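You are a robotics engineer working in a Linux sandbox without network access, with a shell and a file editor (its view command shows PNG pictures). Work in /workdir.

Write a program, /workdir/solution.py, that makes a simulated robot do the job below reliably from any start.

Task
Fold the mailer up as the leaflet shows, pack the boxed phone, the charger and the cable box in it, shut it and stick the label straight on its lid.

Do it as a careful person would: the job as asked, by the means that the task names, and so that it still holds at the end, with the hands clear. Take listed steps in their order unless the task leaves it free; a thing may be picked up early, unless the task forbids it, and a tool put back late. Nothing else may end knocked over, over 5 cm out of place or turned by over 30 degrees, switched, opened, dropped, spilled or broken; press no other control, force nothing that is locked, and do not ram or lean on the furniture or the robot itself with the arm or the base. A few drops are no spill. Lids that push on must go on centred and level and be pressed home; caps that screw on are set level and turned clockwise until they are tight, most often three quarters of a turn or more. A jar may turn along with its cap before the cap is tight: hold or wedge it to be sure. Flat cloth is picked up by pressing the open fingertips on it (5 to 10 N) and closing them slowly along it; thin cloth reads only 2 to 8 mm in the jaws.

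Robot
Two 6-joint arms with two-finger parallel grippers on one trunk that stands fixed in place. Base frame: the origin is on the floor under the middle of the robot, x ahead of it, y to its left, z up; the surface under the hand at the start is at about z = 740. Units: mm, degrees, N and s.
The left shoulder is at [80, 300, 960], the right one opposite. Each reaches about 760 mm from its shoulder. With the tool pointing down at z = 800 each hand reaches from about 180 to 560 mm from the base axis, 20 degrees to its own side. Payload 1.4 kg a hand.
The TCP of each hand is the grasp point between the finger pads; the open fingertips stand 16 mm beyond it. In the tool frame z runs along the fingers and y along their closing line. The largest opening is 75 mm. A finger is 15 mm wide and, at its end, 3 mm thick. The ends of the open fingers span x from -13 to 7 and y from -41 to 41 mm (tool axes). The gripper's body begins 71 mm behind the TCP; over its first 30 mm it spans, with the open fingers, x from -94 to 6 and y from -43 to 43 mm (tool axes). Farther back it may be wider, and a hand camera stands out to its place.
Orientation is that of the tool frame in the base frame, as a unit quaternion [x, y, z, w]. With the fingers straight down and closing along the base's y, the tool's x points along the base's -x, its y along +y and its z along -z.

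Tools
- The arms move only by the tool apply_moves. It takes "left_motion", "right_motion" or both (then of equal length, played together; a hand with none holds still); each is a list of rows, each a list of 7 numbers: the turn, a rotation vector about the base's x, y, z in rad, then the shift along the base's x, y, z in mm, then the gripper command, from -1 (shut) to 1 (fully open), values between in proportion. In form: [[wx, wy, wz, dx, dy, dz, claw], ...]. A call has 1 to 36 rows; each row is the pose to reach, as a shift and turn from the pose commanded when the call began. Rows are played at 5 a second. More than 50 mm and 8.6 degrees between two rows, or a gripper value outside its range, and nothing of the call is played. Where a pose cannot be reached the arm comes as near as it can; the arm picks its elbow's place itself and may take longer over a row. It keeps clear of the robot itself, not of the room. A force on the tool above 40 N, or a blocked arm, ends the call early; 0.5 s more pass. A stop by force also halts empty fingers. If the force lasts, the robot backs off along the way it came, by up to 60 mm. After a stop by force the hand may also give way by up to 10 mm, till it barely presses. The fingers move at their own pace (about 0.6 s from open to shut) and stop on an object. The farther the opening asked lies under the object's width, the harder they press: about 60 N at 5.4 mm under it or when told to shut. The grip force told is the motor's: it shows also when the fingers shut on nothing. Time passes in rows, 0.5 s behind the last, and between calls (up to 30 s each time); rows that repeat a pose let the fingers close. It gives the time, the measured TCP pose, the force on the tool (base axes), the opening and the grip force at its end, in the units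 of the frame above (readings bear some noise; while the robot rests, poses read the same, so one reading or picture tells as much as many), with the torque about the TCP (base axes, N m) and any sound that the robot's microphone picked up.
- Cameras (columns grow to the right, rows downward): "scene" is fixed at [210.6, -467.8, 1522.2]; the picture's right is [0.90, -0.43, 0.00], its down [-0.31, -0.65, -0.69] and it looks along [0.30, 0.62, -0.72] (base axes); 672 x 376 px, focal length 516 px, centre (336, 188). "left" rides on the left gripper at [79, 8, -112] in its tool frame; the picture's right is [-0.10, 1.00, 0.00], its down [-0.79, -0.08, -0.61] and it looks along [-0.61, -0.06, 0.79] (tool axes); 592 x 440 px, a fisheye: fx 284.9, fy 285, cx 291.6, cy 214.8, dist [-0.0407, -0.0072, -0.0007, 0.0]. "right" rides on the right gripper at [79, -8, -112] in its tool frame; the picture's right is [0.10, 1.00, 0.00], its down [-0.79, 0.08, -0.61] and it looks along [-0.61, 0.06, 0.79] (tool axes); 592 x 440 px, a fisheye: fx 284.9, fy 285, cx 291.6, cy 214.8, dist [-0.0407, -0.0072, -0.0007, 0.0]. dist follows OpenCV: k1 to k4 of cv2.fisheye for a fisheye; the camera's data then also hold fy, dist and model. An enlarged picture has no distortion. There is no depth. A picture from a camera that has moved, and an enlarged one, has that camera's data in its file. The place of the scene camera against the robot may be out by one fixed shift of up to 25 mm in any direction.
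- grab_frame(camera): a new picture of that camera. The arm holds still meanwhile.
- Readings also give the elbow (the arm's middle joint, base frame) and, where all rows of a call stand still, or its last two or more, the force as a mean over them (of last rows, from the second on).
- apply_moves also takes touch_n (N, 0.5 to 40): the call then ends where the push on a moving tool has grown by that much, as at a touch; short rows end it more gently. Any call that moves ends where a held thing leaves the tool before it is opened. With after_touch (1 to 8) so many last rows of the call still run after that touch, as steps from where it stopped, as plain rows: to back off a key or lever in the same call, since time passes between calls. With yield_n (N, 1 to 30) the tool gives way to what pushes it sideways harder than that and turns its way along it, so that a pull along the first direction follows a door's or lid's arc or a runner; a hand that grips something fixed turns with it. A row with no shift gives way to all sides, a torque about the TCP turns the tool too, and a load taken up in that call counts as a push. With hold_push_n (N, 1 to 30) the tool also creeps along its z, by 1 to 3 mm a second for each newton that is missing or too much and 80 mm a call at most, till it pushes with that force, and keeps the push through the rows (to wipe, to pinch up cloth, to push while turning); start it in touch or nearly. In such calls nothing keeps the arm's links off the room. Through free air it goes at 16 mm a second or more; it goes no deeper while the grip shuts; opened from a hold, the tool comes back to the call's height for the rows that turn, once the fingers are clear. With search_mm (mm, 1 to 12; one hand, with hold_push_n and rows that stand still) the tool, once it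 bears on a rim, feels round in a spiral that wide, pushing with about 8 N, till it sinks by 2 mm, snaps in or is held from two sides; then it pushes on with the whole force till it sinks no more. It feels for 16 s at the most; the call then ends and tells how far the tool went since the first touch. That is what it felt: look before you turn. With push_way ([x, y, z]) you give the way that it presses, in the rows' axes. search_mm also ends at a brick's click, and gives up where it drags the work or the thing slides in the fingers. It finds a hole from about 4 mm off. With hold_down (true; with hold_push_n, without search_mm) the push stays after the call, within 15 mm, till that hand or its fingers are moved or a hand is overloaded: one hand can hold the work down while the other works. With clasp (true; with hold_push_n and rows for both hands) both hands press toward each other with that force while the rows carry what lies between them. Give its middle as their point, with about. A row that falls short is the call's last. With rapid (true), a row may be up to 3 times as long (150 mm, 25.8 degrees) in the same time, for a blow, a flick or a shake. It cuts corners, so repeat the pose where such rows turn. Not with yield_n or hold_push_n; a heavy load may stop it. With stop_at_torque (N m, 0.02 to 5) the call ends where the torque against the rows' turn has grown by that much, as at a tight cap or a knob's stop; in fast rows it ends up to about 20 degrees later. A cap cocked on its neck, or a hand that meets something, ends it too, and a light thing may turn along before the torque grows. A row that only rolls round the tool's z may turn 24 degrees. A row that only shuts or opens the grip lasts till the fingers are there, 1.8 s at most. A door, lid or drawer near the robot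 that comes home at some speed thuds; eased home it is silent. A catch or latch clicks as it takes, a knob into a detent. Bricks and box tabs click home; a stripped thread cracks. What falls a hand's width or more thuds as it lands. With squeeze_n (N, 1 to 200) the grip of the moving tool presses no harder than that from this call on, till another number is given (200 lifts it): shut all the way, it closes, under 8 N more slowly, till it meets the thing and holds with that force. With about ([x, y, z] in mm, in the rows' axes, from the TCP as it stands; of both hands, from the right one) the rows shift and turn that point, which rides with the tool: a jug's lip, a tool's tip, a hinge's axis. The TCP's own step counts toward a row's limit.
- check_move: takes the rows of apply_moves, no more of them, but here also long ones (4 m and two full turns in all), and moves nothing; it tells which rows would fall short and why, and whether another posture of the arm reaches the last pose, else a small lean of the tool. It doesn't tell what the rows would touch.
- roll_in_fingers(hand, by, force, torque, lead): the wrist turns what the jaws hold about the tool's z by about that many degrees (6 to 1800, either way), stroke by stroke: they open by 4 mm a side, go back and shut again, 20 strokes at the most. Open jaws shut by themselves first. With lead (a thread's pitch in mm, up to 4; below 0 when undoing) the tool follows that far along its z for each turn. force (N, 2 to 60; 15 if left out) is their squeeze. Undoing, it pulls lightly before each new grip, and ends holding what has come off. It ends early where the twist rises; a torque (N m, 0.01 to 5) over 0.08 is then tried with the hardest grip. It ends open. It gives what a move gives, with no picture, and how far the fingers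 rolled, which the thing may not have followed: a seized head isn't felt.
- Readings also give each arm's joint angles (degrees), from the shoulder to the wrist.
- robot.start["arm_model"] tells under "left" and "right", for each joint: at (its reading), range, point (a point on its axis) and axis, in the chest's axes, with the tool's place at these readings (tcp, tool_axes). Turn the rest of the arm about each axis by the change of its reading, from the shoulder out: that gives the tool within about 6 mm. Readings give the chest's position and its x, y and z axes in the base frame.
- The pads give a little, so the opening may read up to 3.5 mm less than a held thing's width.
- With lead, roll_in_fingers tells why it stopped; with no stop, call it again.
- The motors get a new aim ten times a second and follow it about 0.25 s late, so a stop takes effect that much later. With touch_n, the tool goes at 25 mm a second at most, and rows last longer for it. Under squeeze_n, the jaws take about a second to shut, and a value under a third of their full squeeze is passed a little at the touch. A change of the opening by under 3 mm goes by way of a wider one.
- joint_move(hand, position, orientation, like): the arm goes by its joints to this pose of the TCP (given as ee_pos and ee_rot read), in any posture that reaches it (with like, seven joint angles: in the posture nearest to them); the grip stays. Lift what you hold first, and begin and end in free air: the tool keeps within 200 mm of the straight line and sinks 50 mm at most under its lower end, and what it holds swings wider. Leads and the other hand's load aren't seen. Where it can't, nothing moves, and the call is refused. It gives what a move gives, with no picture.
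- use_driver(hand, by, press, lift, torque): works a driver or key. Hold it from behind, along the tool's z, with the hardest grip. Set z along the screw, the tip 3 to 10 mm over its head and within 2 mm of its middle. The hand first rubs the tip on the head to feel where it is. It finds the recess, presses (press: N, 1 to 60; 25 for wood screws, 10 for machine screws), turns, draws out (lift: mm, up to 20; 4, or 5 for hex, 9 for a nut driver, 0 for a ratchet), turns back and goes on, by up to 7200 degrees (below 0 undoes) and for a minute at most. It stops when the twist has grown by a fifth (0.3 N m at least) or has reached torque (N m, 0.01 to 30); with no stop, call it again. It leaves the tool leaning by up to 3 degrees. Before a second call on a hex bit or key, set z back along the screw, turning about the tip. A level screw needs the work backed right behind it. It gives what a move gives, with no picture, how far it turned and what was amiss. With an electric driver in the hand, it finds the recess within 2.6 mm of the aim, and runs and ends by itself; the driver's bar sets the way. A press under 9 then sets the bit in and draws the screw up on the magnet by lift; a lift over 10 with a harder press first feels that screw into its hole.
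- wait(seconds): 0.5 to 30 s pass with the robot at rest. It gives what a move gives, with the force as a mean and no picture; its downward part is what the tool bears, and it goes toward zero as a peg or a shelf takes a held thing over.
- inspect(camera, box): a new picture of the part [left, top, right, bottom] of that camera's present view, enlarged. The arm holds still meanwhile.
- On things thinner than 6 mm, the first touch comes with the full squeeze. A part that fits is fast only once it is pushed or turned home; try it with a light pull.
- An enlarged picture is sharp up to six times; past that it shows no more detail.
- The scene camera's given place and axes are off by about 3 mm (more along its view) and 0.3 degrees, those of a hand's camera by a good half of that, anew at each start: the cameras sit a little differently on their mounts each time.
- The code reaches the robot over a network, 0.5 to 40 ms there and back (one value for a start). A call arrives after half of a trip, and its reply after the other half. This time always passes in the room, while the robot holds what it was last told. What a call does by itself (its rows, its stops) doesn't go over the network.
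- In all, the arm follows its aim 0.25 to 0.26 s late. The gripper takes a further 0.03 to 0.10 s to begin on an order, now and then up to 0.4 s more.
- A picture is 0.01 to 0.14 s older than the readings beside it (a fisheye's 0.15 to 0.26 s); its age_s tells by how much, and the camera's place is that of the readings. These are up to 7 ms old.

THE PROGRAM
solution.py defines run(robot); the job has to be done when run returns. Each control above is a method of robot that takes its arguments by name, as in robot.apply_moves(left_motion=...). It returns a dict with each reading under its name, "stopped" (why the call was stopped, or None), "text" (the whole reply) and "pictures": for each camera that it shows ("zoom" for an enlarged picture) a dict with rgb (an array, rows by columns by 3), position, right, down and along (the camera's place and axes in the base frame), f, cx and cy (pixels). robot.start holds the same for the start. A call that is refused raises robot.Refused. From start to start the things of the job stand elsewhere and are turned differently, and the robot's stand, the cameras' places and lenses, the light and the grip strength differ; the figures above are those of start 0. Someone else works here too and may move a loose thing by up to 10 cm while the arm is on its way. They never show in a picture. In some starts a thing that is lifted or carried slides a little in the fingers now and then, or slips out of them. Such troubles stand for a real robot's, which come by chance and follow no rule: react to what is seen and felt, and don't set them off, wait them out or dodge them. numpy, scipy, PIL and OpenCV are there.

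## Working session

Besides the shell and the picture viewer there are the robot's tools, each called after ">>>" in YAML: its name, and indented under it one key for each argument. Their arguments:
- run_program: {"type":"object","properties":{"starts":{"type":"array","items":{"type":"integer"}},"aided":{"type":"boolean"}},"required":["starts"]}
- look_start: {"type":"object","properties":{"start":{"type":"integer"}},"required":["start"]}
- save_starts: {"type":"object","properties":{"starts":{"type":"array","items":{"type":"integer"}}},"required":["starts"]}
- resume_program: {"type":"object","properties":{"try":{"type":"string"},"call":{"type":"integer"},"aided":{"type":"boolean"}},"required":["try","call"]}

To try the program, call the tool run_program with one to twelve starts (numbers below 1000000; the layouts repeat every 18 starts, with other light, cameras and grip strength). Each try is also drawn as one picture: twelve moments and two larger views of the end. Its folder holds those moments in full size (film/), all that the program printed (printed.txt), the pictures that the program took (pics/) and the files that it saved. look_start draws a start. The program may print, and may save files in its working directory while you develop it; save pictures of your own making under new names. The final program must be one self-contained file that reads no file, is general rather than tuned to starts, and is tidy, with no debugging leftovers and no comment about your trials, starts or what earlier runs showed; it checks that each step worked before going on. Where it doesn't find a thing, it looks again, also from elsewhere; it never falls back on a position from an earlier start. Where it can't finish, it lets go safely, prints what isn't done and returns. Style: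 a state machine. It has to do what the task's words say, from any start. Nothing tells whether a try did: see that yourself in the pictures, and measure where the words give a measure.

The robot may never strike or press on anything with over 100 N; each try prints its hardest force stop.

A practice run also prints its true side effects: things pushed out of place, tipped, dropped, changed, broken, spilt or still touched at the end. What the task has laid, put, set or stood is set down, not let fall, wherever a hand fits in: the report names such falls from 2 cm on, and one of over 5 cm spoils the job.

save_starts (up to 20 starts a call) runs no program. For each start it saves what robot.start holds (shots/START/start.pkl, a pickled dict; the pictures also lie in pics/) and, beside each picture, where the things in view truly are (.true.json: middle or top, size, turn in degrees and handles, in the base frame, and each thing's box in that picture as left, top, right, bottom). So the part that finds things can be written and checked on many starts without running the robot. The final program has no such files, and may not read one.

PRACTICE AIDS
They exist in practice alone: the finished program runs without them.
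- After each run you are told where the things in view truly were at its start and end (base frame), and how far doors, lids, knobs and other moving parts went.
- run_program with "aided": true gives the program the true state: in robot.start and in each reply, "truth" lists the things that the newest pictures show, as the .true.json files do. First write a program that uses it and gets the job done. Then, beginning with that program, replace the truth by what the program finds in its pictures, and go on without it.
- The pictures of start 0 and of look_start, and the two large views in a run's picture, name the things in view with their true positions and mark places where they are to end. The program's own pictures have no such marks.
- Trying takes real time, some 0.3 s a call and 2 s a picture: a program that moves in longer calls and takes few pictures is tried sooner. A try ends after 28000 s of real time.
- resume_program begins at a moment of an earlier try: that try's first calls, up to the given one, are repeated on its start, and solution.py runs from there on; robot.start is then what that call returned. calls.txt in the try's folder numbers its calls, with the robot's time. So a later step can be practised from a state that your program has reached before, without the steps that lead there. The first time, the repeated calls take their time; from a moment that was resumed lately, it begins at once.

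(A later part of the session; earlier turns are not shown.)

```bash
cd /workdir; cat src/h_pack.py; cat src/g_fold.py
```

```text
# ---------------------------------------------------------------- packing

# Where each of the goods is to lie in the mailer, long side along u: the phone on the floor, the others on the phone.
BERTHS = {"phone": (0, 4), "charger": (-49, 4), "cable box": (28, 4)}


def outline_of(G, half):
    """Points round the middle of a box."""
    return apply(G, vec(*itertools.product((-1, -0.5, 0, 0.5, 1), (-1, -0.5, 0, 0.5, 1), (0,))) * half)


class Packer(Hands):
    """The handgrips that put the goods into the mailer."""

    def berth(self, name):
        """The middle of a good's place."""
        M, place = self.world.mailer, vec(*BERTHS[name], HALF_CARD + HALF_SIZE[name][2])
        if name != "phone":
            place += np.clip(apply(inverse(M), self.rig.boxes["phone"][0][:3, 3]) - (0, 4, -10), (-5, -16, 20), (5, 16, 20))
        if name == "cable box":
            place[0] = (apply(inverse(M), outline_of(*self.rig.boxes["charger"]))[:, 0].max() + 80) / 2
        return apply(M, place)

    def inside(self, name):
        return self.world.footing(self.rig.boxes[name][0][:3, 3], {}) > self.world.table

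    def lies_well(self, name, packed):
        """Whether a good lies in the mailer, clear of the wings and the flap, and leaves room for those to come."""
        G, half = self.rig.boxes[name]
        P = apply(inverse(self.world.mailer), outline_of(G, half))
        room = (np.abs(P[:, :2] - (0, 2)) < (85, 53)).all()
        apart = all(box_distance(apply(inverse(self.rig.boxes[other][0]), outline_of(G, half - 2)), 0, HALF_SIZE[other] - 2).min() > 0 for other in packed)
        return room and apart and (len(packed) == 2 or np.linalg.norm((G[:3, 3] - self.berth(name))[:2]) < 16)

    def packing_way(self, name, placing=True):
        """A way to pick a good up by its sides, or a short one by its ends, and, unless placing is off, to set it in its berth."""
        size, planned = 2 * HALF_SIZE[name], self.rig.boxes[name]
        spare, under = (22, ("base", *GOODS)) if self.inside(name) else (34, (name,))

        def build(flip, lean, about, by_ends):
            quarter = int(by_ends > 0 and size[1] < 50)
            G, Q, width = self.rig.boxes.get(name, planned)[0], pose((0, 0, 0), yaw_turn(90 * quarter)), size[quarter]
            P = pose(self.berth(name), self.world.mailer[:3, :3] @ yaw_turn((90 if about > 0 else -90) - 90 * quarter))
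            R = axes(-leaning(vec(0, 1, 0), lean, UP, 0), (flip, 0, 0))
            L = Q @ on_toe(vec(0, -6 * np.tan(np.radians(lean)), 5 - size[2] / 2), R)
            held = next((inverse(arm.load[0]) for arm in self.rig.arms.values() if arm.load), L)
            wide, loose = min(width + spare, 75), width + 9
            take, put = Stop(G @ L, wide, touch=under), Stop(P @ held, width, touch=("base", *GOODS))
            stops = [shifted(take, 60 * UP), take, shifted(take, 85 * UP, width), shifted(put, 70 * UP), put, shifted(put, 0, loose), shifted(put, 70 * UP, loose)]
            return (lean / 20) ** 2 + 2 * quarter, stops if placing else stops[:3]
        return self.best_way(build, [(-50, 50), (-1, 1), (-1, 1)], count=50)

    def fetching_way(self, name):
        """A way to draw a good to where it is easier to pick up, by shut fingers pressed on its top."""
        rig = self.rig
        card = card_cloud(self.world.frames())[::5, :2]

        def build(flip, direction, length, aside, tilt, roll):
            G, half = rig.boxes[name]
            shoulder = min((arm.foot for arm in rig.arms.values()), key=lambda foot: np.linalg.norm(foot - G[:3, 3]))
            inward = heading(shoulder - G[:3, 3])
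            way, R = polar(inward + direction), yaw_turn(inward + aside) @ turn((0, tilt, 0)) @ axes(-UP, flip * polar(roll))
            down = Stop(on_toe(G[:3, 3] + half[2] * UP, R), 0, -7 * UP, touch=(name,))
            stops = [Stop(shifted(down, f * length * way).T, 0, 3 * way - 7 * UP, touch=(name,)) for f in (0.5, 1)]
            P = G[:3, 3] + np.outer(np.linspace(0.25, 1, 6), length * way)
            gaps = [np.linalg.norm(P[:, None, :2] - card, axis=-1).min(1)] + [on_map(layer, P[None])[0] for _, layer in rig.clutter]
            gaps = np.min(gaps + [box_distance(apply(inverse(B), P), 0, h) for other, (B, h) in rig.boxes.items() if other != name], 0) - half[1]
            far = np.linalg.norm((P[-1] - shoulder)[:2])
            cost = 12 * ramp(gaps.min(), 10, -30) + 8 * ramp(gaps[-1], 55, 0) + 12 * ramp(far, 460, 600) + 12 * ramp(far, 340, 250) + length / 100
            cost += 10 * ramp(P[-1, 1] - G[1, 3], 0, 40) + (tilt / 50) ** 2 + (direction / 40) ** 2
            return cost, [shifted(down, 45 * UP), down, *stops, shifted(stops[-1], 45 * UP)]
        return self.best_way(build, [(-70, 70), (60, 240), (-40, 40), (0, 68), (-90, 90)], count=80)

    def fetch(self, way, name):
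        rig, hand = self.rig, way.hand
        above, down, *stops, clear = way.build()
        rig.go(hand, [shifted(down, 14 * UP)], 80)
        self.land(hand, down, settle=True)
        rig.go(hand, [sunk(stop, stop.press) for stop in stops], 55, 2)
        rig.go(hand, [shifted(stops[-1], 0), clear], 50)
        G, half = rig.boxes[name]
        rig.boxes[name] = pose(G[:3, 3] + stops[-1].T[:3, 3] - down.T[:3, 3], G[:3, :3]), half

    def take(self, way, name):
        rig, hand, arm = self.rig, way.hand, self.rig.arms[way.hand]
        above, take, lifted = way.build()[:3]
        G, half = rig.boxes[name]
        rig.go(hand, [shifted(take, (2 * half[2] + 4) * UP)], 110)
        rig.settle(hand, 2, 2)
        rig.go(hand, [take], 45)
        rig.settle(hand, 2, 1)
        rig.follow({hand: [shifted(take, 0, 0)]}, 5, squeeze_n=200)
        if not 2 * half[0] - 6 < arm.opening < min(2 * half[1] + 2, 2 * half[0] + 10):
            raise Trouble(f"the fingers have missed the {name}")
        arm.load = inverse(take.T) @ pose((take.T[2, 3] - self.world.tool(hand)[2, 3]) * UP) @ G, half, name
        del rig.boxes[name]
        rig.go(hand, [shifted(lifted, 0, 0)], 110)

    def unload(self, hand):
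        """What a hand has carried now lies where the hand is."""
        arm = self.rig.arms[hand]
        (held, half, name), arm.load = arm.load, None
        G = self.world.tool(hand) @ held
        self.rig.boxes[name] = standing(place_of(G), self.world.footing(G[:3, 3], self.rig.boxes) + half[2]), half

    def put(self, way):
        """Lower the good into its berth. Where it comes to bear on something too early, it is tried a little to the sides."""
        rig, hand, arm = self.rig, way.hand, self.rig.arms[way.hand]
        put, loose, clear = way.build()[4:]
        for along, across in ((0, 0), (7, 0), (-7, 0), (0, 8), (0, -8)):
            aside = self.world.mailer[:3, :3] @ (along, across, 0)
            rig.go(hand, [shifted(put, aside + 45 * UP, 0)], 80)
            rig.settle(hand, 1.5, 2)
            rig.go(hand, [shifted(put, aside + 6 * UP, 0)], 45)
            if self.world.tool(hand)[2, 3] < put.T[2, 3] + 14:
                break
        rig.go(hand, [shifted(put, aside - 2 * UP, 0)], 15)
        self.unload(hand)
        rig.follow({hand: [shifted(loose, aside - 2 * UP, arm.opening + 10)]}, 3)
        rig.go(hand, [shifted(clear, aside, arm.grip)], 110)

    def set_down(self, hand):
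        """Lower what a hand holds straight down and let it go; it may have slipped out before."""
        rig, arm = self.rig, self.rig.arms[hand]
        now, (held, half, _) = Stop(self.world.tool(hand)), arm.load
        if arm.opening > half[0]:
            drop = apply(now.T @ held, CORNERS * half)[:, 2].min() - self.world.footing((now.T @ held)[:3, 3], rig.boxes)
            with contextlib.suppress(Trouble):
                for left in np.linspace(drop, -2, max(int(drop / 20), 0) + 2)[1:]:
                    rig.go(hand, [shifted(now, (left - drop) * UP)], 40)
                    if self.world.tool(hand)[2, 3] > now.T[2, 3] + left - drop + 12:
                        break
        self.unload(hand)
        rig.go(hand, [Stop(self.world.tool(hand), min(arm.opening + 12, 75))], 80, 2)
        rig.withdraw(hand, 70)

# ---------------------------------------------------------------- handgrips

END_HAND = {"L": "left", "R": "right"}              # the hand that works at each end of the mailer


def leaning(first, a, second, b):
    """Direction from fingertips to wrist, a and b degrees off the upright toward two level directions."""
    return unit(UP + first * np.tan(np.radians(a)) + second * np.tan(np.radians(b)))


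def on_toe(p, R, y=0.0):
    """Tool pose that puts the lower corner of a finger's end at p; y is that finger's place on the closing line."""
    return tip_at(p + UP * 1.7 * abs(R[2, 1]) * (y == 0), R, vec(1 - 5.5 * np.clip(R[2, 0] / 0.15, -1, 1), y, 16))


def sunk(stop, press):
    """The stop a little under the surface that it lies on, so that the joints' friction is taken up downward."""
    return Stop(pose(stop.T[:3, 3] - 3 * UP, stop.T[:3, :3]), stop.grip, press, torque=stop.torque)


def crease_rest(fold):
    """The angle that a crease springs back to once it has been held at a fold for some seconds."""
    return max(0.63 * (fold - 11), 0)


def crease_fold(rest):
    return rest / 0.63 + 11


def crease_moment(name, rest, angle):
    """What it takes, in N mm, to bend a crease from its rest: it is soft up to its former fold, and yields from there.
    Folded far over, a wall bears on the side panels with its ears."""
    poly, panel = PANELS[name]["poly"], PANELS[name]
    at_crease = poly[np.abs((poly - panel["hinge"][:2]) @ panel["out"][:2]) < 0.5]
    strength = 1.15 if name.startswith(("top", "inner")) else 1.9
    moment = strength * np.ptp(at_crease @ panel["axis"][:2]) * np.clip((angle - rest) / max(crease_fold(rest) - rest, 17), 0, 1)
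    return moment + (name in ("front", "back")) * np.clip(30 * (angle - 132), 0, 500)


class Way:
    """A rated way for one hand. build() gives its stops for the mailer's newest known place."""

    def __init__(self, hand, build, stops, posture, cost):
        self.hand, self.build, self.stops, self.posture, self.cost = hand, build, stops, posture, cost
        self.told = self.held = None
        self.lets_go = False                                # whether the other hand stops holding at its last stop

    def part(self, first, last):
        """The same way with only some of its stops to be kept clear."""
        pick = slice(first, last)
        way = Way(self.hand, self.build, self.stops[pick], Posture(self.posture.arm, self.posture.q[pick], self.posture.opening[pick, 0]), self.cost)
        way.lets_go = last is not None and self.stops[last - 1].press.any()
        return way


class Hands:
    """Plans ways for the hands, and lets one of them hold the mailer down while the other works."""

    HOLD_FORCE = 18.0

    def __init__(self, rig):
        self.rig, self.world = rig, rig.world
        self.holding = self.holding_press = None

    def tip(self, hand):
        return apply(self.world.tool(hand), TIP)

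    def best_way(self, build, bounds, hands=HANDS, beside=None, count=60):
        """The best way, of either hand and either roll, that build(flip, *x) -> (cost, stops) gives within bounds.
        beside(way) tells what it costs to take it together with a way of the other hand."""
        found, clouds = [], {}
        for hand, flip in itertools.product(hands, (1, -1)):
            def cost(x, hand=hand, flip=flip):
                own, stops = build(flip, *x)
                rated, posture = self.rig.rate(hand, stops, clouds)
                way = Way(hand, lambda: build(flip, *x)[1], stops, posture, own + rated)
                return way.cost + (beside(way) if beside else 0), way
            known = self.rig.known[build.__qualname__, len(bounds), hand, flip]
            found.append(search(cost, bounds, self.rig.rng, count, min([item[0] for item in found], default=np.inf), known[-8:]))
            if found[-1][0] < PROHIBITIVE:
                known.append(found[-1][2])
        return min(found, key=lambda item: item[0])[1]

    def crowding(self, work, hold):
        """Cost of a way of work taken while the other hand stays at the end of its way."""
        if max(work.cost, hold.cost) >= PROHIBITIVE:
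            return 2 * PROHIBITIVE
        work.told = work.told or self.rig.commanded(work.hand, work.stops)
        hold.held = hold.held or (Posture(self.rig.arms[hold.hand], hold.posture.q[-1], 0), self.rig.commanded(hold.hand, hold.stops[-1:]))
        cost = shortfall(work.posture.from_arm(hold.held[0]), 4, 20) + shortfall(work.told.from_arm(hold.held[1]), 12, 35)
        if work.lets_go:
            leaving = self.rig.commanded(hold.hand, [shifted(hold.stops[-1], 0), hold.stops[0]])
            cost += shortfall(leaving.from_arm(self.rig.commanded(work.hand, work.stops[-1:])), 15, 40)
        if hold.stops[-1].touch[0] != "base":
            return cost
        M = inverse(self.world.mailer)
        at, force = apply(M, [apply(stop.T, TIP) for stop in work.stops]), np.array([M[:3, :3] @ stop.press for stop in work.stops])
        foot, down = apply(M, apply(hold.stops[-1].T, TIP)), self.HOLD_FORCE - force[:, 2]
        moment = cross(at - foot, force)
        pressure = foot[:2] + moment[:, [1, 0]] * (1, -1) / down[:, None]
        return cost + shortfall((125, 57) - np.abs(pressure), -8, 15) + shortfall(32 - np.abs(moment[:, 2]) / down, -8, 20)

    def hold_way(self, work):
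        """The best way to press shut fingers on the base while the other hand takes a way of work."""
        shapes = list({tuple(stop.shape.items()): stop.shape for stop in work.stops}.values())
        under = ("base",) + tuple(name for name in ("outerL", "outerR") if self.world.angles[name] < 6 and name not in shapes[-1])
        span = [(108 if name in under else 80) * s for name, s in (("outerL", -1), ("outerR", 1))]

        def build(flip, u, v, a, b, roll):
            M = self.world.mailer
            T = on_toe(apply(M, (u, v, HALF_CARD)), axes(-leaning(M[:3, 0], a, M[:3, 1], b), flip * polar(roll)))
            down = [Stop(T, press=-self.HOLD_FORCE * UP, shape=shape, touch=under) for shape in shapes]
            return (a * a + b * b) / 2500 + 3 * (82 < abs(u) < 97), [shifted(shifted(down[0], 8 * UP), 70)] + down
        return self.best_way(build, [span, (-45, 45), (-48, 48), (-40, 40), (-90, 90)], [OTHER[work.hand]],
                             lambda way: self.crowding(work, way), 120)

    def two_handed(self, build, bounds, hands=HANDS, held=(0, None), holder=None):
        """The best pair of a way of work and a way to hold the mailer during the held ones of its stops, with their cost.
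        holder(work) finds the latter; it presses on the base unless another is given."""
        pairs = []
        for work in sorted((self.best_way(build, bounds, [hand]) for hand in hands), key=lambda way: way.cost):
            for _ in range(3):
                if work.cost >= min([PROHIBITIVE] + [pair[0] - 2 for pair in pairs]):
< truncated lines 261-415 >
...ll):
            rest = min(world.angles[name], first)
            angles = np.linspace(rest, last, int((last - rest) / 14) + 2)
            moments = np.array([crease_moment(name, rest, angle) for angle in angles])
            shapes = [{name: angle, **{k: world.angles[k] + give * moment / moments[-1] for k, give in (flex or {}).items()}}
                      for angle, moment in zip(angles, moments)]
            F = np.array([world.frames(**shape)[on] for shape in shapes])
            at, inward, normal = F[:, :3, :3] @ (ends[0] + (ends[1] - ends[0]) * f) + F[:, :3, 3], F[:, :3, :3] @ across, F[:, :3, 2]
            ahead = unit((inward[0] + normal[0]) * (1, 1, 0))
            R = axes(-leaning(-ahead, a, cross(UP, ahead), b), flip * yaw_turn(roll) @ ahead)
            facing, deep = normal @ R[:, 2], inward @ R[:, 2]
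            along = units(R[:, 2] - np.maximum(facing, 0)[:, None] * (normal - inward))
            contact = units(normal * np.where(facing < 0, deep, 1)[:, None] - inward * np.minimum(facing, 0)[:, None])
            riding = np.clip((0.95 - (contact * normal).sum(1)) / 0.3, 0, 1)
            room = np.clip((at[:, 2] - world.table - 5) / np.maximum(-along[:, 2], 0.01), 1.0, overlap)
            p = at + along * (room + (room[0] - room) * riding)[:, None]
            p, shift = self.bearing(F, on, p, R, -contact)
            way = units(contact + normal * 0.8 + inward * 0.4 * (1 - riding)[:, None])
            centre, axis = hinge_line(world.frames(), name)
            force = way * (moments / np.maximum(cross(p - centre, way) @ axis, 20))[:, None]
            sinking = drag * np.clip((angles - 80) / (last - 80), 0, 1)[:, None] * UP
            p, force = p - sinking, force - sinking / 6 + preload * riding[:, None] * contact
            lowest = world.table + 2 + np.abs(R[2, :2]) @ (6, 2)
            stops = [Stop(tip_at(np.maximum(tip, (-np.inf, -np.inf, lowest)), R), 0, press, shape, (on,)) for tip, press, shape in zip(p, force, shapes)]
            ready = shifted(stops[0], -10 * unit(contact[0] * (1, 1, 0)))
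            cost = ((shift / 10) ** 2).mean() + bool(flex) * (max(22 - a, 0) / 7) ** 2
            cost += shortfall((along * inward).sum(1), 0.3, 0.7) + shortfall((contact * normal).sum(1), 0.2, 0.6)
            return cost + shortfall(p[:, 2] - world.table, 2, 4) + 10 * bool(drag) * shortfall(p[-1, 2] - world.table, 8, 13), [shifted(ready, 35), ready] + stops
        return build, [(0, 1), (-55, 62), (-55, 55), (-90, 90)]

    @staticmethod
    def bearing(F, name, p, R, away):
        """Fingertip places, moved from p along away, at which the gripper just touches a panel; how far they moved."""
        P = (CARD_POINTS[name] @ F[:, :3, :3].transpose(0, 2, 1) + (F[:, :3, 3] - p)[:, None]) @ R + TIP
        step, shift = (away @ R)[:, None], np.full(len(p), 50.0)
        for _ in range(5):
            shift = np.maximum(shift - gripper_distance(P - step * shift[:, None, None], 0).min(1) + HALF_CARD, 3)
        return p + away * shift[:, None], shift

    def push(self, way, name, seconds):
        rig, hand = self.rig, way.hand
        above, ready, *stops = way.build()
        rig.go(hand, [ready, shifted(stops[0], 0)], 60)
        reached = self.drive(hand, stops[not stops[0].press.any():])
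        self.pause(seconds)
        rest = max(crease_rest(reached.shape[name]), self.world.angles[name])
        back = [reached] + [stop for stop in stops[::-1] if rest + 8 < stop.shape[name] < reached.shape[name]]
        self.braced(hand, [shifted(stop, 0) for stop in back] + [shifted(back[-1], 55)], 70)
        self.world.expect(name, rest, 8)

    def ear_way(self, name, hold, end=None):
        """A way to fold an ear in, or to set the back wall upright by its edge at an end, while the other hand holds.
        A back ear that is bent far back, under the lid's wing, may have to be brought forward in a way of its own first."""
        end = end or name[-1]
        s, angle = SIGN[end], self.world.angles[name]
        first = min(angle - 4, -44 if angle < -26 else -8 if angle < 26 else 90)
        if name == "back":
            plans = [(((93 * s, 90), (93 * s, 108)), 93, 14)]
        elif name.startswith("back"):
            edge, slope = ((146.3 * s, 72), (146.3 * s, 90)), ((126 * s, 109.3), (143 * s, 100.2))
            plans = [(edge, 142, 16, None, 8)] + [(edge, 55, 16), (slope, 48, 14)] * int(angle < -10)
        else:
            plans = [(((146.3 * s, -72), (146.3 * s, -95)), 143, 16), (((128 * s, -108), (138 * s, -108)), 143, 22)]
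        ways = []
        for plan in plans:
            way = self.best_way(*self.push_plan(name, name, *plan, first=first), [END_HAND[end]], lambda way: self.crowding(way, hold), 120)
            way.cost += self.crowding(way, hold) + 12 * (plan[1] < 90)
            ways.append(way)
            if way.cost < 2 + 16 * name.startswith("back"):
                break
        return min(ways, key=lambda way: way.cost)

    def on_lid(self, flip, u, lean, **shape):
        """The tool's pose when it reaches over the tuck flap, as deep as its lean allows, and pinches the lid."""
        F = self.world.frames(**shape)["lid"]
        v = 287 - polar(abs(lean)) @ (87, -6, 0)
        return F @ tip_at(vec(u, v, 0), axes((np.tan(np.radians(lean)), -1, 0), flip * UP))

    def crimp_plan(self, last):
        """What folds the half raised back wall to the angle last: the hand draws the lid upright, pinches it from above
        and pushes it down, so that the wall folds under it and the lid is left leaning back, out of the way."""
        world = self.world

        def build(flip, u, reaching, lean):
            rest, back = world.angles["back"], world.mailer[:3, 1]

            def stop(wall, lid, slant=None, grip=0):
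                shape = {"back": wall, "lid": lid}
                T, frames = self.on_lid(flip, u, lean, **shape), world.frames(**shape)
                if slant is None:
                    return Stop(T, grip, shape=shape, touch=("lid", "flap"))
                (crease, axis), foot, way = hinge_line(frames, "lid"), hinge_line(frames, "back")[0], slant * back - UP
                bent = np.clip(18 * lid, -320, 320)
                moment = crease_moment("back", rest, wall) - bent
                force, arm = (1.05 if wall == last else 0.7) * way * moment / (cross(crease - foot, way) @ axis), crease - apply(T, TIP)
                return Stop(T, grip, force, shape, ("lid", "flap"), axis * bent + cross(arm - axis * (arm @ axis), force))

            def fork(behind, below, **shape):
                edge = apply(world.frames(**shape)["flap"], (u, 280, 0))
                return Stop(tip_at(edge - back * behind + R[:, 2] * below, R), 75, shape=shape, touch=("lid", "flap"))
            R = self.on_lid(flip, u, reaching, back=90, lid=0)[:3, :3]
            upright = max(rest, 85)
            stops = [stop(*step) for step in ((98, 0, -1), (112, -8, -0.3), (128, -20, -0.1), (141, -33, 0), (last, 108 - last, 0.12))]
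            left = {"back": crease_rest(last - 4), "lid": -crease_rest(46), "flap": 11, "back earL": -33, "back earR": -33}
            taking = [fork(20, -18), fork(20, 35), stop(upright, 90 - upright, grip=46)]
            leaving = [stop(left["back"] + 5, -12), fork(-8, 35, **left), fork(-8, -18, **left)]
            return (u / 50) ** 2 + (reaching / 30) ** 2 + (lean / 12) ** 2, taking + stops + leaving
        return build, [(-55, 55), (-35, 35), (-25, 25)]

    def crimp(self, way, seconds):
        rig, hand = self.rig, way.hand
        above, fork, taken, *stops, upright, loose, clear = way.build()
        rig.go(hand, [fork], 90)
        self.steer(hand, [taken], 6, 70)
        self.steer(hand, [shifted(taken, 0, 16)], 6)
        rig.follow({hand: [Stop(taken.T, 0, rig.here(hand).press)]}, 4)
        if self.tip(hand)[2] > apply(self.world.frames(**taken.shape)["flap"], PANELS["flap"]["hinge"])[2] - 8:
            raise Trouble("the fingers do not reach the lid")
        self.braced(hand, stops[:2], 45)
        self.release()
        rig.make_room(hand, stops)
        rig.go(hand, stops[2:], 40)
        self.pause(seconds)
        rig.go(hand, [Stop(stop.T, 0, stop.press / 3, torque=stop.torque / 3) for stop in stops[-2:0:-1]] + [upright], 60)
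        rig.go(hand, [shifted(upright, 0, 24), loose, clear], 110)
        for name, angle in clear.shape.items():
            self.world.expect(name, angle, 8)

    # Rolling a side over: the leading fingertip's u and height, the opening, the share of the hand's outward lean,
    # the press outward and down, and the three creases. The fingertip presses close to the top of the wall for a while,
    # so that the top crease is folded well before the inner one gives way.
    ROLL = [(228, 32, 0, 1, 0, 0, (14, 0, 0)), (188, 28, 0, 1, 0, 0, (26, 0, 0)), (174, 67, 0, 1, -0.6, -0.5, (42, 0, 0)),
            (148, 89, 0, 0.95, -0.6, -0.3, (60, 0, 0)), (122, 100, 0, 0.8, -0.6, 0, (77, 0, 0)), (98, 102, 0, 0.65, -0.8, 0, (90, 0, 0)),
            (80, 98, 10, 0.55, -0.9, 0.8, (90, 25, 0)), (64, 87, 42, 0.5, -0.4, 1.5, (90, 52, 0)), (60, 74, 56, 0.6, 0, 2.5, (90, 66, 0)),
            (70, 68, 37, 0.6, -0.5, 4, (90, 72, 0)), (77, 63, 25, 0.56, -0.5, 7, (90, 82, 5)), (77, 56, 25, 0.56, 0, 9, (90, 95, 10)),
            (76, 45, 24, 0.3, 0.8, 7, (90, 95, 40)), (72, 29, 29, 0, 1, 3.5, (90, 92, 60)), (69, 16, 33, 0, 0.4, 1.5, (90, 90, 66)),
            (78, 17, 22, 0, 0, 0, (90, 90, 76)), (88, 21, 10, 0, 0, 0, (90, 90, 90))]
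    # The same for a side that stands half open: the outer finger sets the outer wall upright first.
    ROLL_ON = [(114, 88, 62, 1, 0, 0, (50, 50, 65)), (78, 90, 62, 1, -1.2, 0, (64, 50, 65)), (58, 88, 62, 1, -1.8, 0, (88, 50, 65)),
               (56, 66, 50, 0.45, -1.8, 0, (90, 50, 65)), (57, 44, 46, 0, -1, 1, (90, 55, 65)), (62, 29, 41, 0, 0, 2, (90, 70, 68))]

    def roll_plan(self, end):
        """What rolls a side over the ears: one finger pushes it up from below and takes the inner wall round and down,
        while the other comes down outside the outer wall, till the two pinch the double wall."""
        s, names = SIGN[end], ("outer" + end, "top" + end, "inner" + end)
        touch = names + ("front ear" + end, "back ear" + end)
        outer, _, inner = (self.world.angles[name] for name in names)
        steps = self.ROLL if outer < 25 else self.ROLL_ON[:3] + self.ROLL[8:] if inner < 43 else self.ROLL_ON + self.ROLL[-3:]

        def build(flip, v, forward, outward):
            M = self.world.mailer
            out, stops = s * M[:3, 0], []
            for u, height, grip, lean, across, down, angles in steps:
                R = axes(-leaning(-M[:3, 1], forward * (0.3 + 0.7 * lean), out, outward * lean), flip * out)
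                T = tip_at(apply(M, (s * u, v, height)), R, vec(1, -flip * grip / 2, 16))
                stops.append(Stop(T, grip, across * out - down * UP, dict(zip(names, angles)), touch))
            done = shifted(stops[-1], 0, 36)
            cost = ((v + 5) / 25) ** 2 + ((forward - 10) / 20) ** 2 + ((outward - 46) / 6) ** 2
            return cost, [shifted(stops[0], 60)] + stops + [done, shifted(done, 70)]
        return build, [(-30, 10), (-10, 30), (36, 54)]

    def tilted(self, stop, end, angle):
        """A stop of the hand that pinches the mailer, when it has tipped the end up by an angle."""
        M = self.world.mailer
        D = twist([*(-SIGN[end] * angle * M[:3, 1]), 0, 0, 0], apply(M, (-SIGN[end] * 97, 0, -HALF_CARD)))
        return Stop(D @ stop.T, 0, -2 * UP, stop.shape, NAMES)

    def pinch_plan(self, end):
        """What holds the mailer by its front wall, well away from one end, and can tip that end up."""
        s = SIGN[end]

        def build(flip, u, lean):
            shape = {"front": 87}
            F, tip = self.world.frames()["front"], vec(-s * u, -88, 0)
            L = tip_at(tip, axes((s * np.tan(np.radians(lean)), 1, 0), flip * UP))
            round_it = Stop(F @ L, 54, touch=("front",))
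            shut = Stop(self.world.frames(**shape)["front"] @ L, 0, -10 * UP, shape, ("front",))
            return ((lean - 20) / 25) ** 2 + ((u - 40) / 25) ** 2, [shifted(round_it, 60), round_it, shut, self.tilted(shut, end, 14), shut]
        return build, [(20, 70), (0, 45)]

    def roll(self, way, end):
        rig, hand, holder = self.rig, way.hand, self.holding
        above, *stops, loose, clear = way.build()
        held, rig.heard = rig.here(holder), ""
        if self.world.angles["outer" + end] < 25:
            rig.go(holder, [self.tilted(held, end, angle) for angle in (0, 14)], 60)
            rig.go(hand, stops[:2], 80)
            rig.go(holder, [self.tilted(held, end, 0), held], 50)
            stops = stops[2:]
        for stop in stops[:-1]:
            self.braced(hand, [stop], 50)
            if stop.press[2] < -8:
                self.pause(3)
        locked = self.lock(hand, stops[-1])
        rig.follow({hand: [loose]}, 3, squeeze_n=200)
        rig.go(hand, [clear], 90)
        for name, angle in zip(loose.shape, (70, 60, 80)):
            self.world.expect(name, angle, 8)
        return locked

    def lock(self, hand, stop):
        """Pinch a rolled side and drag its inner wall down till the tabs click. The pinch has to be just so light
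        that the outer finger slides. Returns whether they did."""
        rig, arm, squeeze = self.rig, self.rig.arms[hand], 26.0
        for _ in range(3):
            rig.follow({hand: [shifted(stop, 0, 0)]}, 6, squeeze_n=squeeze)
            if "click" in rig.heard or not 6 < arm.opening < 13:
                break
            before = self.tip(hand)[2]
            rig.go(hand, [Stop(stop.T, 0, -33 * UP)], 20, 3)
            squeeze += 4 if before - self.tip(hand)[2] > 7 else -5
            rig.go(hand, [shifted(stop, 0, 0)], 20)
            if "click" in rig.heard:
                break
            rig.follow({hand: [shifted(stop, 0, 12), shifted(stop, 2, 12)]}, 2)
        return "click" in rig.heard

    def seat_way(self, end):
        """A way to press on a side whose tabs have only just caught, with the end of the fingers across its inner edge."""
        s = SIGN[end]

        def build(flip, v, inward, forward):
            M = self.world.mailer
            T = on_toe(apply(M, (s * 84.5, v, 62)), axes(-leaning(-s * M[:3, 0], inward, -M[:3, 1], forward), flip * M[:3, 1]))
            down = Stop(T, 0, -28 * UP, touch=[name + end for name in ("outer", "top", "inner", "front ear", "back ear")])
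            return ((inward - 12) / 6) ** 2 + (forward / 20) ** 2 + (v / 25) ** 2, [shifted(down, 45), down]
        return self.best_way(build, [(-35, 10), (5, 22), (-10, 20)], HANDS, None, 30)

    def seat(self, way):
        rig, (above, down) = self.rig, way.build()
        rig.heard = ""
        self.land(way.hand, down, settle=True)
        self.pause(1)
        rig.go(way.hand, [shifted(down, 0), above], 80)
        return "click" in rig.heard
```

```bash
cd /workdir; cat lg.sh; echo; echo == 51; ./lg.sh 097_start51 545 587 'lid|flap|back' | cut -c1-175; echo == 50;  ./lg.sh 097_start50 508 556 'lid|flap|back' | cut -c1-175
```

```text
#!/bin/bash
# lg.sh RUN FROM TO [keys regex] : compact log
python - "$@" <<'P'
import sys,re,glob
f=glob.glob(f'/workdir/runs/{sys.argv[1]}*/log.txt')[0]; a,b=int(sys.argv[2]),int(sys.argv[3]); keys=sys.argv[4] if len(sys.argv)>4 else '.'; n=0
for l in open(f):
    t=l.split()
    if t[0].isdigit(): n=int(t[0])
    if not a<=n<=b or re.search('fly<|land<hold|release<|settle<',l): continue
    if t[0].isdigit():
        head,tail=l.split(' | '); 
        parts=re.split(r' (?=[LR]\[)',head)
        keep=[p for p in parts[1:] if not re.search(r'felt\[[^\]]* -(1[4-9]|2\d)\]|o2\.\d/(5|6)\d',p)] or parts[1:]
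        if len(parts)>2 and t[2].startswith(('braced<roll','roll')): keep=[p for p in parts[1:] if not re.search(r'o[12]\.\d/(5|6)\d',p)] or keep
        ang,m=tail.rsplit('m[',1)
        l=' '.join([t[0],t[2].split('<')[0],*[re.sub(r' F\d+','',re.sub(r'-?\d+\.\d*',lambda x:str(round(float(x[0]))),p)) for p in keep],*[x for x in ang.split() if re.match(keys,x)],re.sub(r'[\[\],]+',' ',m).strip()])
    print(l.strip()[:200])
P

== 51
545 land L[-11 16 165] e[-2 -2 -2] felt[0 0 -2] o44/0 R[25 62 2 ] e[2 1 -4] felt[-1 0 -1] flap=76 back=88 lid=22 374  11 -89  0
546 land L[-11 16 165] e[-2 -3 -2] felt[0 0 -2] o44/0 flap=76 back=88 lid=22 374  11 -89  0
547 steer L[-11 26 171] e[-2 11 8] felt[2 2 -3] o44/0 flap=78 back=88 lid=16 374  11 -89  0
548 steer L[-10 25 171] e[-2 11 8] felt[2 1 -4] o44/0 flap=78 back=88 lid=16 374  11 -89  0
549 steer L[-11 25 170] e[-2 10 6] felt[3 0 -5] o44/0 flap=80 back=88 lid=16 374  11 -89  0
550 steer L[-10 21 167] e[-1 6 3] felt[3 0 -5] o44/0 flap=80 back=88 lid=18 374  11 -89  0
551 steer L[-11 7 152] e[-2 -8 -5] felt[2 2 -4] o44/0 flap=93 back=88 lid=27 374  11 -89  0
552 steer L[-11 12 154] e[-2 -3 -3] felt[3 2 -4] o44/0 flap=96 back=88 lid=24 374  11 -89  0
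553 steer L[-10 14 155] e[-1 -1 -2] felt[3 2 -4] o44/0 flap=97 back=88 lid=23 374  10 -89  0
554 steer L[-9 14 153] e[-1 -3 1] felt[3 3 -5] o44/0 flap=106 back=88 lid=24 374  10 -89  0
555 steer L[1 -10 137] e[9 -2 -3] felt[1 0 -3] o38/3 flap=91 back=90 lid=34 374  9 -89  0
556 steer L[0 -9 137] e[9 -2 -3] felt[0 0 -2] o38/3 flap=90 back=90 lid=34 374  9 -89  0
557 steer L[0 -9 137] e[8 -1 -3] felt[-1 0 -2] o38/3 flap=90 back=90 lid=34 374  9 -89  0
558 steer L[-2 -8 137] e[7 -1 -3] felt[-2 0 -1] o38/2 flap=90 back=90 lid=34 374  9 -89  0
559 steer L[-6 -14 125] e[6 0 8] felt[-2 2 -4] o39/1 flap=98 back=91 lid=40 374  11 -89  0
560 steer L[-10 -14 117] e[1 0 0] felt[-2 2 -4] o40/2 flap=105 back=91 lid=43 374  11 -89  0
563 steer L[-23 -26 94] e[-10 -8 -8] felt[-1 3 -1] o35/3 flap=95 back=91 lid=63 381  22 -91  0
563 steer L[-23 -26 94] e[-10 -8 -8] felt[-1 3 -1] o35/3 flap=95 back=91 lid=63 381  22 -91  0
566 steer L[-24 -21 97] e[-11 -2 -5] felt[0 2 -1] o35/1 flap=90 back=91 lid=62 388  22 -91  0
566 steer L[-24 -21 97] e[-11 -2 -5] felt[0 2 -1] o35/1 flap=90 back=91 lid=62 388  22 -91  0
567 steer L[-22 -22 97] e[-10 -3 -4] felt[1 2 -1] o35/0 flap=90 back=91 lid=62 388  22 -91  0
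568 steer L[-22 -22 98 ] e[-9 -4 -4] felt[1 2 0] o35/1 flap=90 back=91 lid=62 388  22 -91  0
569 steer L[-18 -26 90] e[-5 -2 1] felt[2 3 -1] o34/0 flap=90 back=91 lid=66 388  21 -91  0
570 steer L[-17 -26 90] e[-5 -2 1] felt[2 4 -3] o34/1 flap=90 back=91 lid=66 389  21 -91  0
571 steer L[-17 -26 90] e[-4 -2 1] felt[3 4 -3] o34/1 flap=91 back=91 lid=66 389  20 -90  0
572 steer L[-16 -25 90] e[-3 -2 1] felt[3 5 -4] o34/2 flap=91 back=91 lid=66 389  20 -90  0
573 steer L[-12 -28 75] e[0 -1 -1] felt[3 4 -3] o36/7 flap=90 back=91 lid=74 389  19 -89  0
574 steer L[-1 -24 70] e[12 4 -2] felt[1 2 -2] o48/1 flap=79 back=91 lid=78 388  18 -89  0
575 steer L[0 -23 70] e[13 4 -2] felt[0 2 0] o45/1 flap=80 back=91 lid=79 388  18 -89  0
576 steer L[0 -23 70] e[12 4 -2] felt[-1 1 1] o45/1 flap=80 back=91 lid=79 388  18 -89  0
577 steer L[-6 -26 69] e[7 2 -2] felt[-1 1 2] o45/1 flap=73 back=91 lid=79 388  19 -89  0
578 tuck L[-10 -46 62] e[3 15 3] felt[0 -2 -8] o60/1 flap=52 back=91 lid=86 379  19 -89  0
580 tuck L[-9 -54 76] e[3 7 1] felt[0 -1 0] o60/0 flap=49 back=91 lid=79 378  19 -89  0
581 tuck L[-14 -60 129] e[1 1 0] felt[0 0 0] o60/0 flap=49 back=91 lid=53 378  19 -89  0
583 withdraw R[81 66 41] e[4 1 -10] felt[0 -1 2] flap=49 lid=53 back=91 372  19 -91  0
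===== look
track 586  156/192 d[-1 9 -6] innerR:100!93 topR:80!86 front:84!91
===== bend_flap
== 50
track 511  130/175 d[1 -14 11] flap:60!55
512 draw_lid L[-3 15 167] e[2 -3 -1 ] felt[0 1 -3] o44/0 flap=76 lid=17 back=87 444  -15 -90  0
514 back_up L[-3 13 168] e[1 -5 0] felt[0 1 -2] o44/1 R[19 78 11] e[-1 -1 2] felt[0 0 0] flap=74 back=87 lid=20 444  -15 -90  0
515 land L[-3 13 168] e[1 -5 0] felt[0 1 -2] o44/0 R[21 64 4] e[2 3 -2] felt[0 -1 -1] flap=74 back=87 lid=20 444  -15 -90  0
516 land L[-3 13 168] e[1 -5 0] felt[0 1 -2] o44/0 flap=74 back=87 lid=20 444  -15 -90  0
517 steer L[-4 24 173] e[1 10 9 ] felt[1 2 -2] o44/0 flap=78 back=87 lid=13 444  -15 -90  0
518 steer L[-2 24 174] e[2 9 9] felt[1 1 -2] o44/1 flap=78 back=87 lid=13 444  -15 -90  0
519 steer L[-2 24 171] e[2 9 7] felt[1 1 -2] o44/0 flap=81 back=87 lid=13 444  -15 -90  0
520 steer L[-1 23 170] e[3 8 6] felt[1 0 -3] o44/0 flap=81 back=87 lid=13 444  -15 -90  0
521 steer L[-4 16 164] e[0 1 6] felt[2 2 -5] o44/0 flap=89 back=87 lid=16 444  -15 -90  0
522 steer L[-3 20 164 ] e[1 6 6] felt[1 1 -4] o44/0 flap=93 back=87 lid=14 444  -15 -90  0
523 steer L[-3 20 164] e[1 5 6] felt[1 1 -5] o44/0 flap=93 back=87 lid=14 444  -15 -90  0
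524 steer L[-3 20 164] e[1 5 6] felt[2 1 -6] o44/0 flap=93 back=87 lid=14 444  -15 -90  0
525 steer L[-4 13 158] e[0 -3 6] felt[3 3 -9] o44/0 flap=98 back=87 lid=17 444  -15 -90  0
526 steer L[-3 17 159] e[1 0 6 ] felt[3 4 -9] o44/0 flap=100 back=87 lid=15 444  -15 -90  0
527 steer L[-4 18 159] e[0 2 6] felt[3 4 -9] o44/0 flap=102 back=87 lid=15 444  -15 -90  0
528 steer L[-4 19 159] e[0 2 6] felt[3 4 -9] o44/0 flap=102 back=87 lid=14 444  -15 -90  0
529 steer L[2 -8 153] e[6 0 12] felt[4 2 -11] o38/0 flap=63 back=87 lid=33 446  -18 -90  0
530 steer L[1 -7 153] e[5 1 12] felt[4 2 -11] o38/0 flap=63 back=87 lid=33 446  -18 -90  0
531 steer L[0 -6 153] e[4 2 12] felt[3 3 -11] o38/0 flap=63 back=87 lid=33 446  -18 -90  0
532 steer L[1 -6 153] e[5 1 12] felt[3 3 -11] o38/0 flap=63 back=87 lid=33 446  -18 -90  0
533 steer L[-5 -26 96] e[-1 -12 -22] felt[1 2 -3] o40/1 flap=69 back=87 lid=66 448  -15 -93  0
534 steer L[-5 -25 97] e[-2 -11 -21] felt[0 3 1] o40/1 flap=69 back=87 lid=66 448  -15 -93  0
535 steer L[-6 -23 98] e[-2 -9 -20] felt[0 3 4] o40/1 flap=71 back=87 lid=66 449  -15 -93  0
536 steer L[-6 -19 104] e[-3 -6 -14] felt[-1 2 6] o40/2 flap=77 back=87 lid=63 449  -15 -93  0
537 steer L[-6 -3 130] e[-3 16 27] felt[1 5 -3] o35/1 flap=92 back=87 lid=51 451  -14 -94  3
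538 steer L[-6 -7 124 ] e[-3 12 21] felt[2 5 -6] o35/1 flap=96 back=87 lid=52 451  -14 -94  1
539 steer L[-5 -9 121] e[-2 10 18] felt[3 5 -8] o35/1 flap=95 back=87 lid=52 452  -14 -94  0
540 steer L[-2 -12 117] e[1 7 14] felt[4 5 -9] o35/1 flap=94 back=87 lid=54 452  -15 -94  0
541 steer L[-3 -34 74] e[0 -10 -16] felt[2 4 -3] o35/1 flap=69 back=87 lid=81 452  -15 -94  0
542 steer L[-4 -33 74] e[-1 -9 -15] felt[1 3 0] o35/1 flap=69 back=87 lid=81 452  -15 -94  0
543 steer L[-5 -31 79] e[-1 -6 -10] felt[1 3 0] o35/2 flap=74 back=87 lid=78 453  -15 -94  0
544 steer L[-5 -28 84] e[-1 -4 -6 ] felt[1 3 1] o35/2 flap=79 back=87 lid=76 453  -15 -94  0
545 steer L[-4 -29 79] e[-1 -2 2] felt[2 5 -2] o39/1 flap=75 back=87 lid=78 454  -15 -94  0
546 steer L[-2 -24 74] e[1 3 1] felt[1 3 -2] o45/1 flap=75 back=87 lid=78 455  -15 -94  0
547 tuck L[-1 -45 61] e[2 16 1] felt[1 -2 -7] o60/1 back=91 flap=46 lid=85 447  -13 -94  0
549 tuck L[-4 -51 76] e[-1 10 1] felt[1 -1 0] o60/0 flap=47 back=91 lid=77 447  -13 -94  0
550 tuck L[-16 -60 128] e[-1 1 -2] felt[0 0 1] o60/0 flap=47 back=91 lid=54 446  -13 -94  0
552 withdraw R[75 64 46] e[3 -1 -5 ] felt[0 -1 0] flap=47 back=91 lid=54 440  -13 -96  0
===== look
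track 555  149/205 d[1 -14 8] topL:80!92
===== bend_flap
```

```bash
cd /workdir; sed -n '/def two_handed/,/def push_plan/p' src/g_fold.py
```

```text
    def two_handed(self, build, bounds, hands=HANDS, held=(0, None), holder=None):
        """The best pair of a way of work and a way to hold the mailer during the held ones of its stops, with their cost.
        holder(work) finds the latter; it presses on the base unless another is given."""
        pairs = []
        for work in sorted((self.best_way(build, bounds, [hand]) for hand in hands), key=lambda way: way.cost):
            for _ in range(3):
                if work.cost >= min([PROHIBITIVE] + [pair[0] - 2 for pair in pairs]):
                    break
                hold = (holder or self.hold_way)(work.part(*held))
                pairs.append((work.cost + hold.cost + self.crowding(work.part(*held), hold), work, hold))
                if pairs[-1][0] > work.cost + 5:
                    work = self.best_way(build, bounds, [work.hand], lambda way: self.crowding(way.part(*held), hold))
                    pairs.append((work.cost + hold.cost + self.crowding(work.part(*held), hold), work, hold))
                if pairs[-1][0] < 12:
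                    return min(pairs, key=lambda pair: pair[0])
        return min(pairs, key=lambda pair: pair[0], default=(PROHIBITIVE, None, None))

    def land(self, hand, stop, settle=False):
        """Set the fingertips down gently at a stop, then take up its press."""
        self.rig.go(hand, [shifted(stop, 5.5 * UP)], 45)
        if settle:
            self.rig.settle(hand, 1.2, 3)
        self.rig.go(hand, [shifted(stop, -3 * UP), sunk(stop, stop.press)], 10)

    def hold(self, way):
        above, down = way.build()[:2]
        self.rig.go(way.hand, [shifted(down, 16 * UP)], 100)
        self.land(way.hand, down)
        self.grasped(way.hand)

    def grasped(self, hand):
        """From now on this hand holds the mailer, with the press that it has."""
        self.holding, self.holding_press = hand, self.rig.here(hand).press
        self.rig.busy.add(hand)

    def pinch(self, way):
        """Take hold of the mailer by a wall."""
        above, round_it, shut = way.build()[:3]
        self.rig.go(way.hand, [round_it], 80)
        self.rig.follow({way.hand: [shifted(shut, 0)]}, 5)
        if not 1 < self.rig.arms[way.hand].opening < 6:
            raise Trouble("the fingers have missed the mailer")
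        self.rig.go(way.hand, [shut], 20)
        self.grasped(way.hand)
        for name, angle in shut.shape.items():
            self.world.expect(name, angle, 2)

    def release(self):
        if self.holding:
            down = self.rig.here(self.holding)
            off = shifted(down, 0, 30) if self.rig.arms[self.holding].opening > 1 else shifted(down, 8 * UP)
            self.rig.go(self.holding, [shifted(down, 0), off], 90, 0)
            self.rig.withdraw(self.holding, 70)
        self.rig.busy.discard(self.holding)
        self.holding = None

    def braced(self, hand, stops, speed):
        """Take the working hand through its stops; the holding hand pushes back against its sideways press."""
        rows = {hand: self.rig.densify(hand, stops, speed)}
        if self.holding:
            down = self.rig.here(self.holding)
            rows[self.holding] = [Stop(down.T, 0, self.holding_press - (0.75, 0.75, 0) * row.press) for row in rows[hand]]
        self.rig.follow(rows)

    def drive(self, hand, stops, speed=50.0):
        """Take the working hand through its stops. The press grows and falls with the fingertip's lag, a side force keeps
        the fingertip from straying, and the hand goes on only when both errors are small. Returns the last stop reached."""
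        share, aside, k = 0.6, np.zeros(3), 0
        for _ in range(len(stops) + 10):
            stop, way = stops[k], unit(stops[k].press)
            aside -= way * (aside @ way)
            self.braced(hand, [Stop(stop.T, stop.grip, share * stop.press + aside)], speed)
            miss = apply(stop.T, TIP) - self.tip(hand)
            lag, planned = miss @ way, max(np.linalg.norm(stop.press), 1.5)
            astray = np.linalg.norm(miss - lag * way)
            if k == len(stops) - 1 and lag < 3 and astray < 12:
                return stop
            if lag > 25 or astray > 30:
                break
            share = np.clip(share + 0.7 * lag * (self.rig.force_for(hand, way) @ way) / planned, 0.3, min(3, 22 / planned))
            aside += self.rig.force_for(hand, unit(miss - lag * way) * max(astray - 3.5, 0))
            aside *= planned / max(np.linalg.norm(aside) * 1.7, planned)
            k = min(k + (lag < 5 and astray < 12), len(stops) - 1)
        return stops[max(k - 1, 0)]

    def steer(self, hand, stops, most, speed=45.0):
        """Take a hand through its stops against forces that are not well known: what it misses each by is turned into
        more press, up to most newtons. Returns how far it stays from the last."""
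        extra = np.zeros(3)
        for stop in stops:
            for _ in range(4):
                self.rig.go(hand, [Stop(stop.T, stop.grip, stop.press + extra, torque=stop.torque)], speed)
                miss = apply(stop.T, TIP) - self.tip(hand)
                extra += 0.7 * self.rig.force_for(hand, miss)
                extra *= most / max(np.linalg.norm(extra), most)
                if np.linalg.norm(miss) < 4:
                    break
        return np.linalg.norm(miss)

    def pause(self, seconds):
        self.rig.take(self.rig.robot.wait(seconds=seconds))


class Folder(Hands):
    """The handgrips that fold the mailer's panels."""

    def prise_way(self, name, places, length, slack, tilt):
        """A way to raise a panel that lies on the table with one open gripper: one fingertip stands behind the crease,
        the other squeezes against a cut edge, length from it, and the hand tilts. places are ranges along the crease."""
        world, panel = self.world, PANELS[name]

        def build(flip, side, f, lean):
            frames, rest = world.frames(), max(world.angles[name], 0)
            F, (low, high) = frames[panel["parent"]], places[min(int(side), len(places) - 1)]
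            out, axis = F[:3, :3] @ panel["out"], F[:3, :3] @ panel["axis"]
            reach = length * polar(rest)[0] + HALF_CARD * polar(rest)[1]
            behind = min(10.0, 75 - slack - reach)
            span = behind + reach
            foot = apply(F, panel["hinge"] + np.abs(panel["axis"]) * (low + (high - low) * f) - behind * panel["out"]) + HALF_CARD * UP
            touch = tuple(NAMES[k] for k in panel["carries"]) + (panel["parent"], "base", "outerL", "outerR")

            def stop(angle, width, grip, down, moment):
                R = turn(axis * (angle - 2.5)) @ axes(-leaning(axis, lean, out, 0), flip * out)
                T = on_toe(foot, R, -flip * (width / 2 + 1))
                torque = cross(foot - apply(T, TIP), -down * UP) + axis * moment
                return Stop(T, grip, -down * UP, {name: rest + angle * span / reach}, touch, torque)
            landing = stop(0, span + slack, span + slack, 18, -250)
            tilted = [stop(a, span, span, 24, 1.2 * crease_moment(name, rest, rest + 1.15 * a)) for a in np.linspace(0, tilt, 5)]
            return (lean / 14) ** 2, [shifted(landing, 22 * UP), landing] + tilted
        return self.best_way(build, [(0, len(places)), (0, 1), (-25, 25)], count=30)

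    def prise(self, way, name, seconds):
        """The fingers close only so far that the standing one cannot slide over the crease.
        Where they meet no edge, they land again a little farther in."""
        rig, hand = self.rig, way.hand
        stops = way.build()
        least, squeeze = stops[-1].grip - 14, 15 if name == "front" else 12
        inward = unit((stops[-1].T[:3, 3] - stops[2].T[:3, 3]) * (1, 1, 0))
        for step in (0, 5, 10):
            landing, *tilted = [Stop(shifted(stop, step * inward).T, stop.grip, stop.press, torque=stop.torque) for stop in stops[1:]]
            tilted = [Stop(stop.T, least, stop.press, torque=stop.torque) for stop in tilted]
            self.land(hand, landing, settle=True)
            rig.follow({hand: [Stop(rig.here(hand).T, least, landing.press, torque=landing.torque)]}, 6, squeeze_n=squeeze)
            if rig.arms[hand].squeeze > 3:
                break
            rig.go(hand, [shifted(landing, 6 * UP, least)], 40)
        rig.go(hand, tilted, 22)
        self.pause(seconds)
        rig.go(hand, tilted[-2:1:-1], 40)
        rig.follow({hand: [shifted(tilted[2], 0, landing.grip)]}, 3, squeeze_n=200)
        rig.go(hand, [shifted(tilted[2], 25, landing.grip)], 70)

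    def push_plan(self, name, on, edge, last, overlap, flex=None, drag=0.0, preload=0.0, first=np.inf):
```

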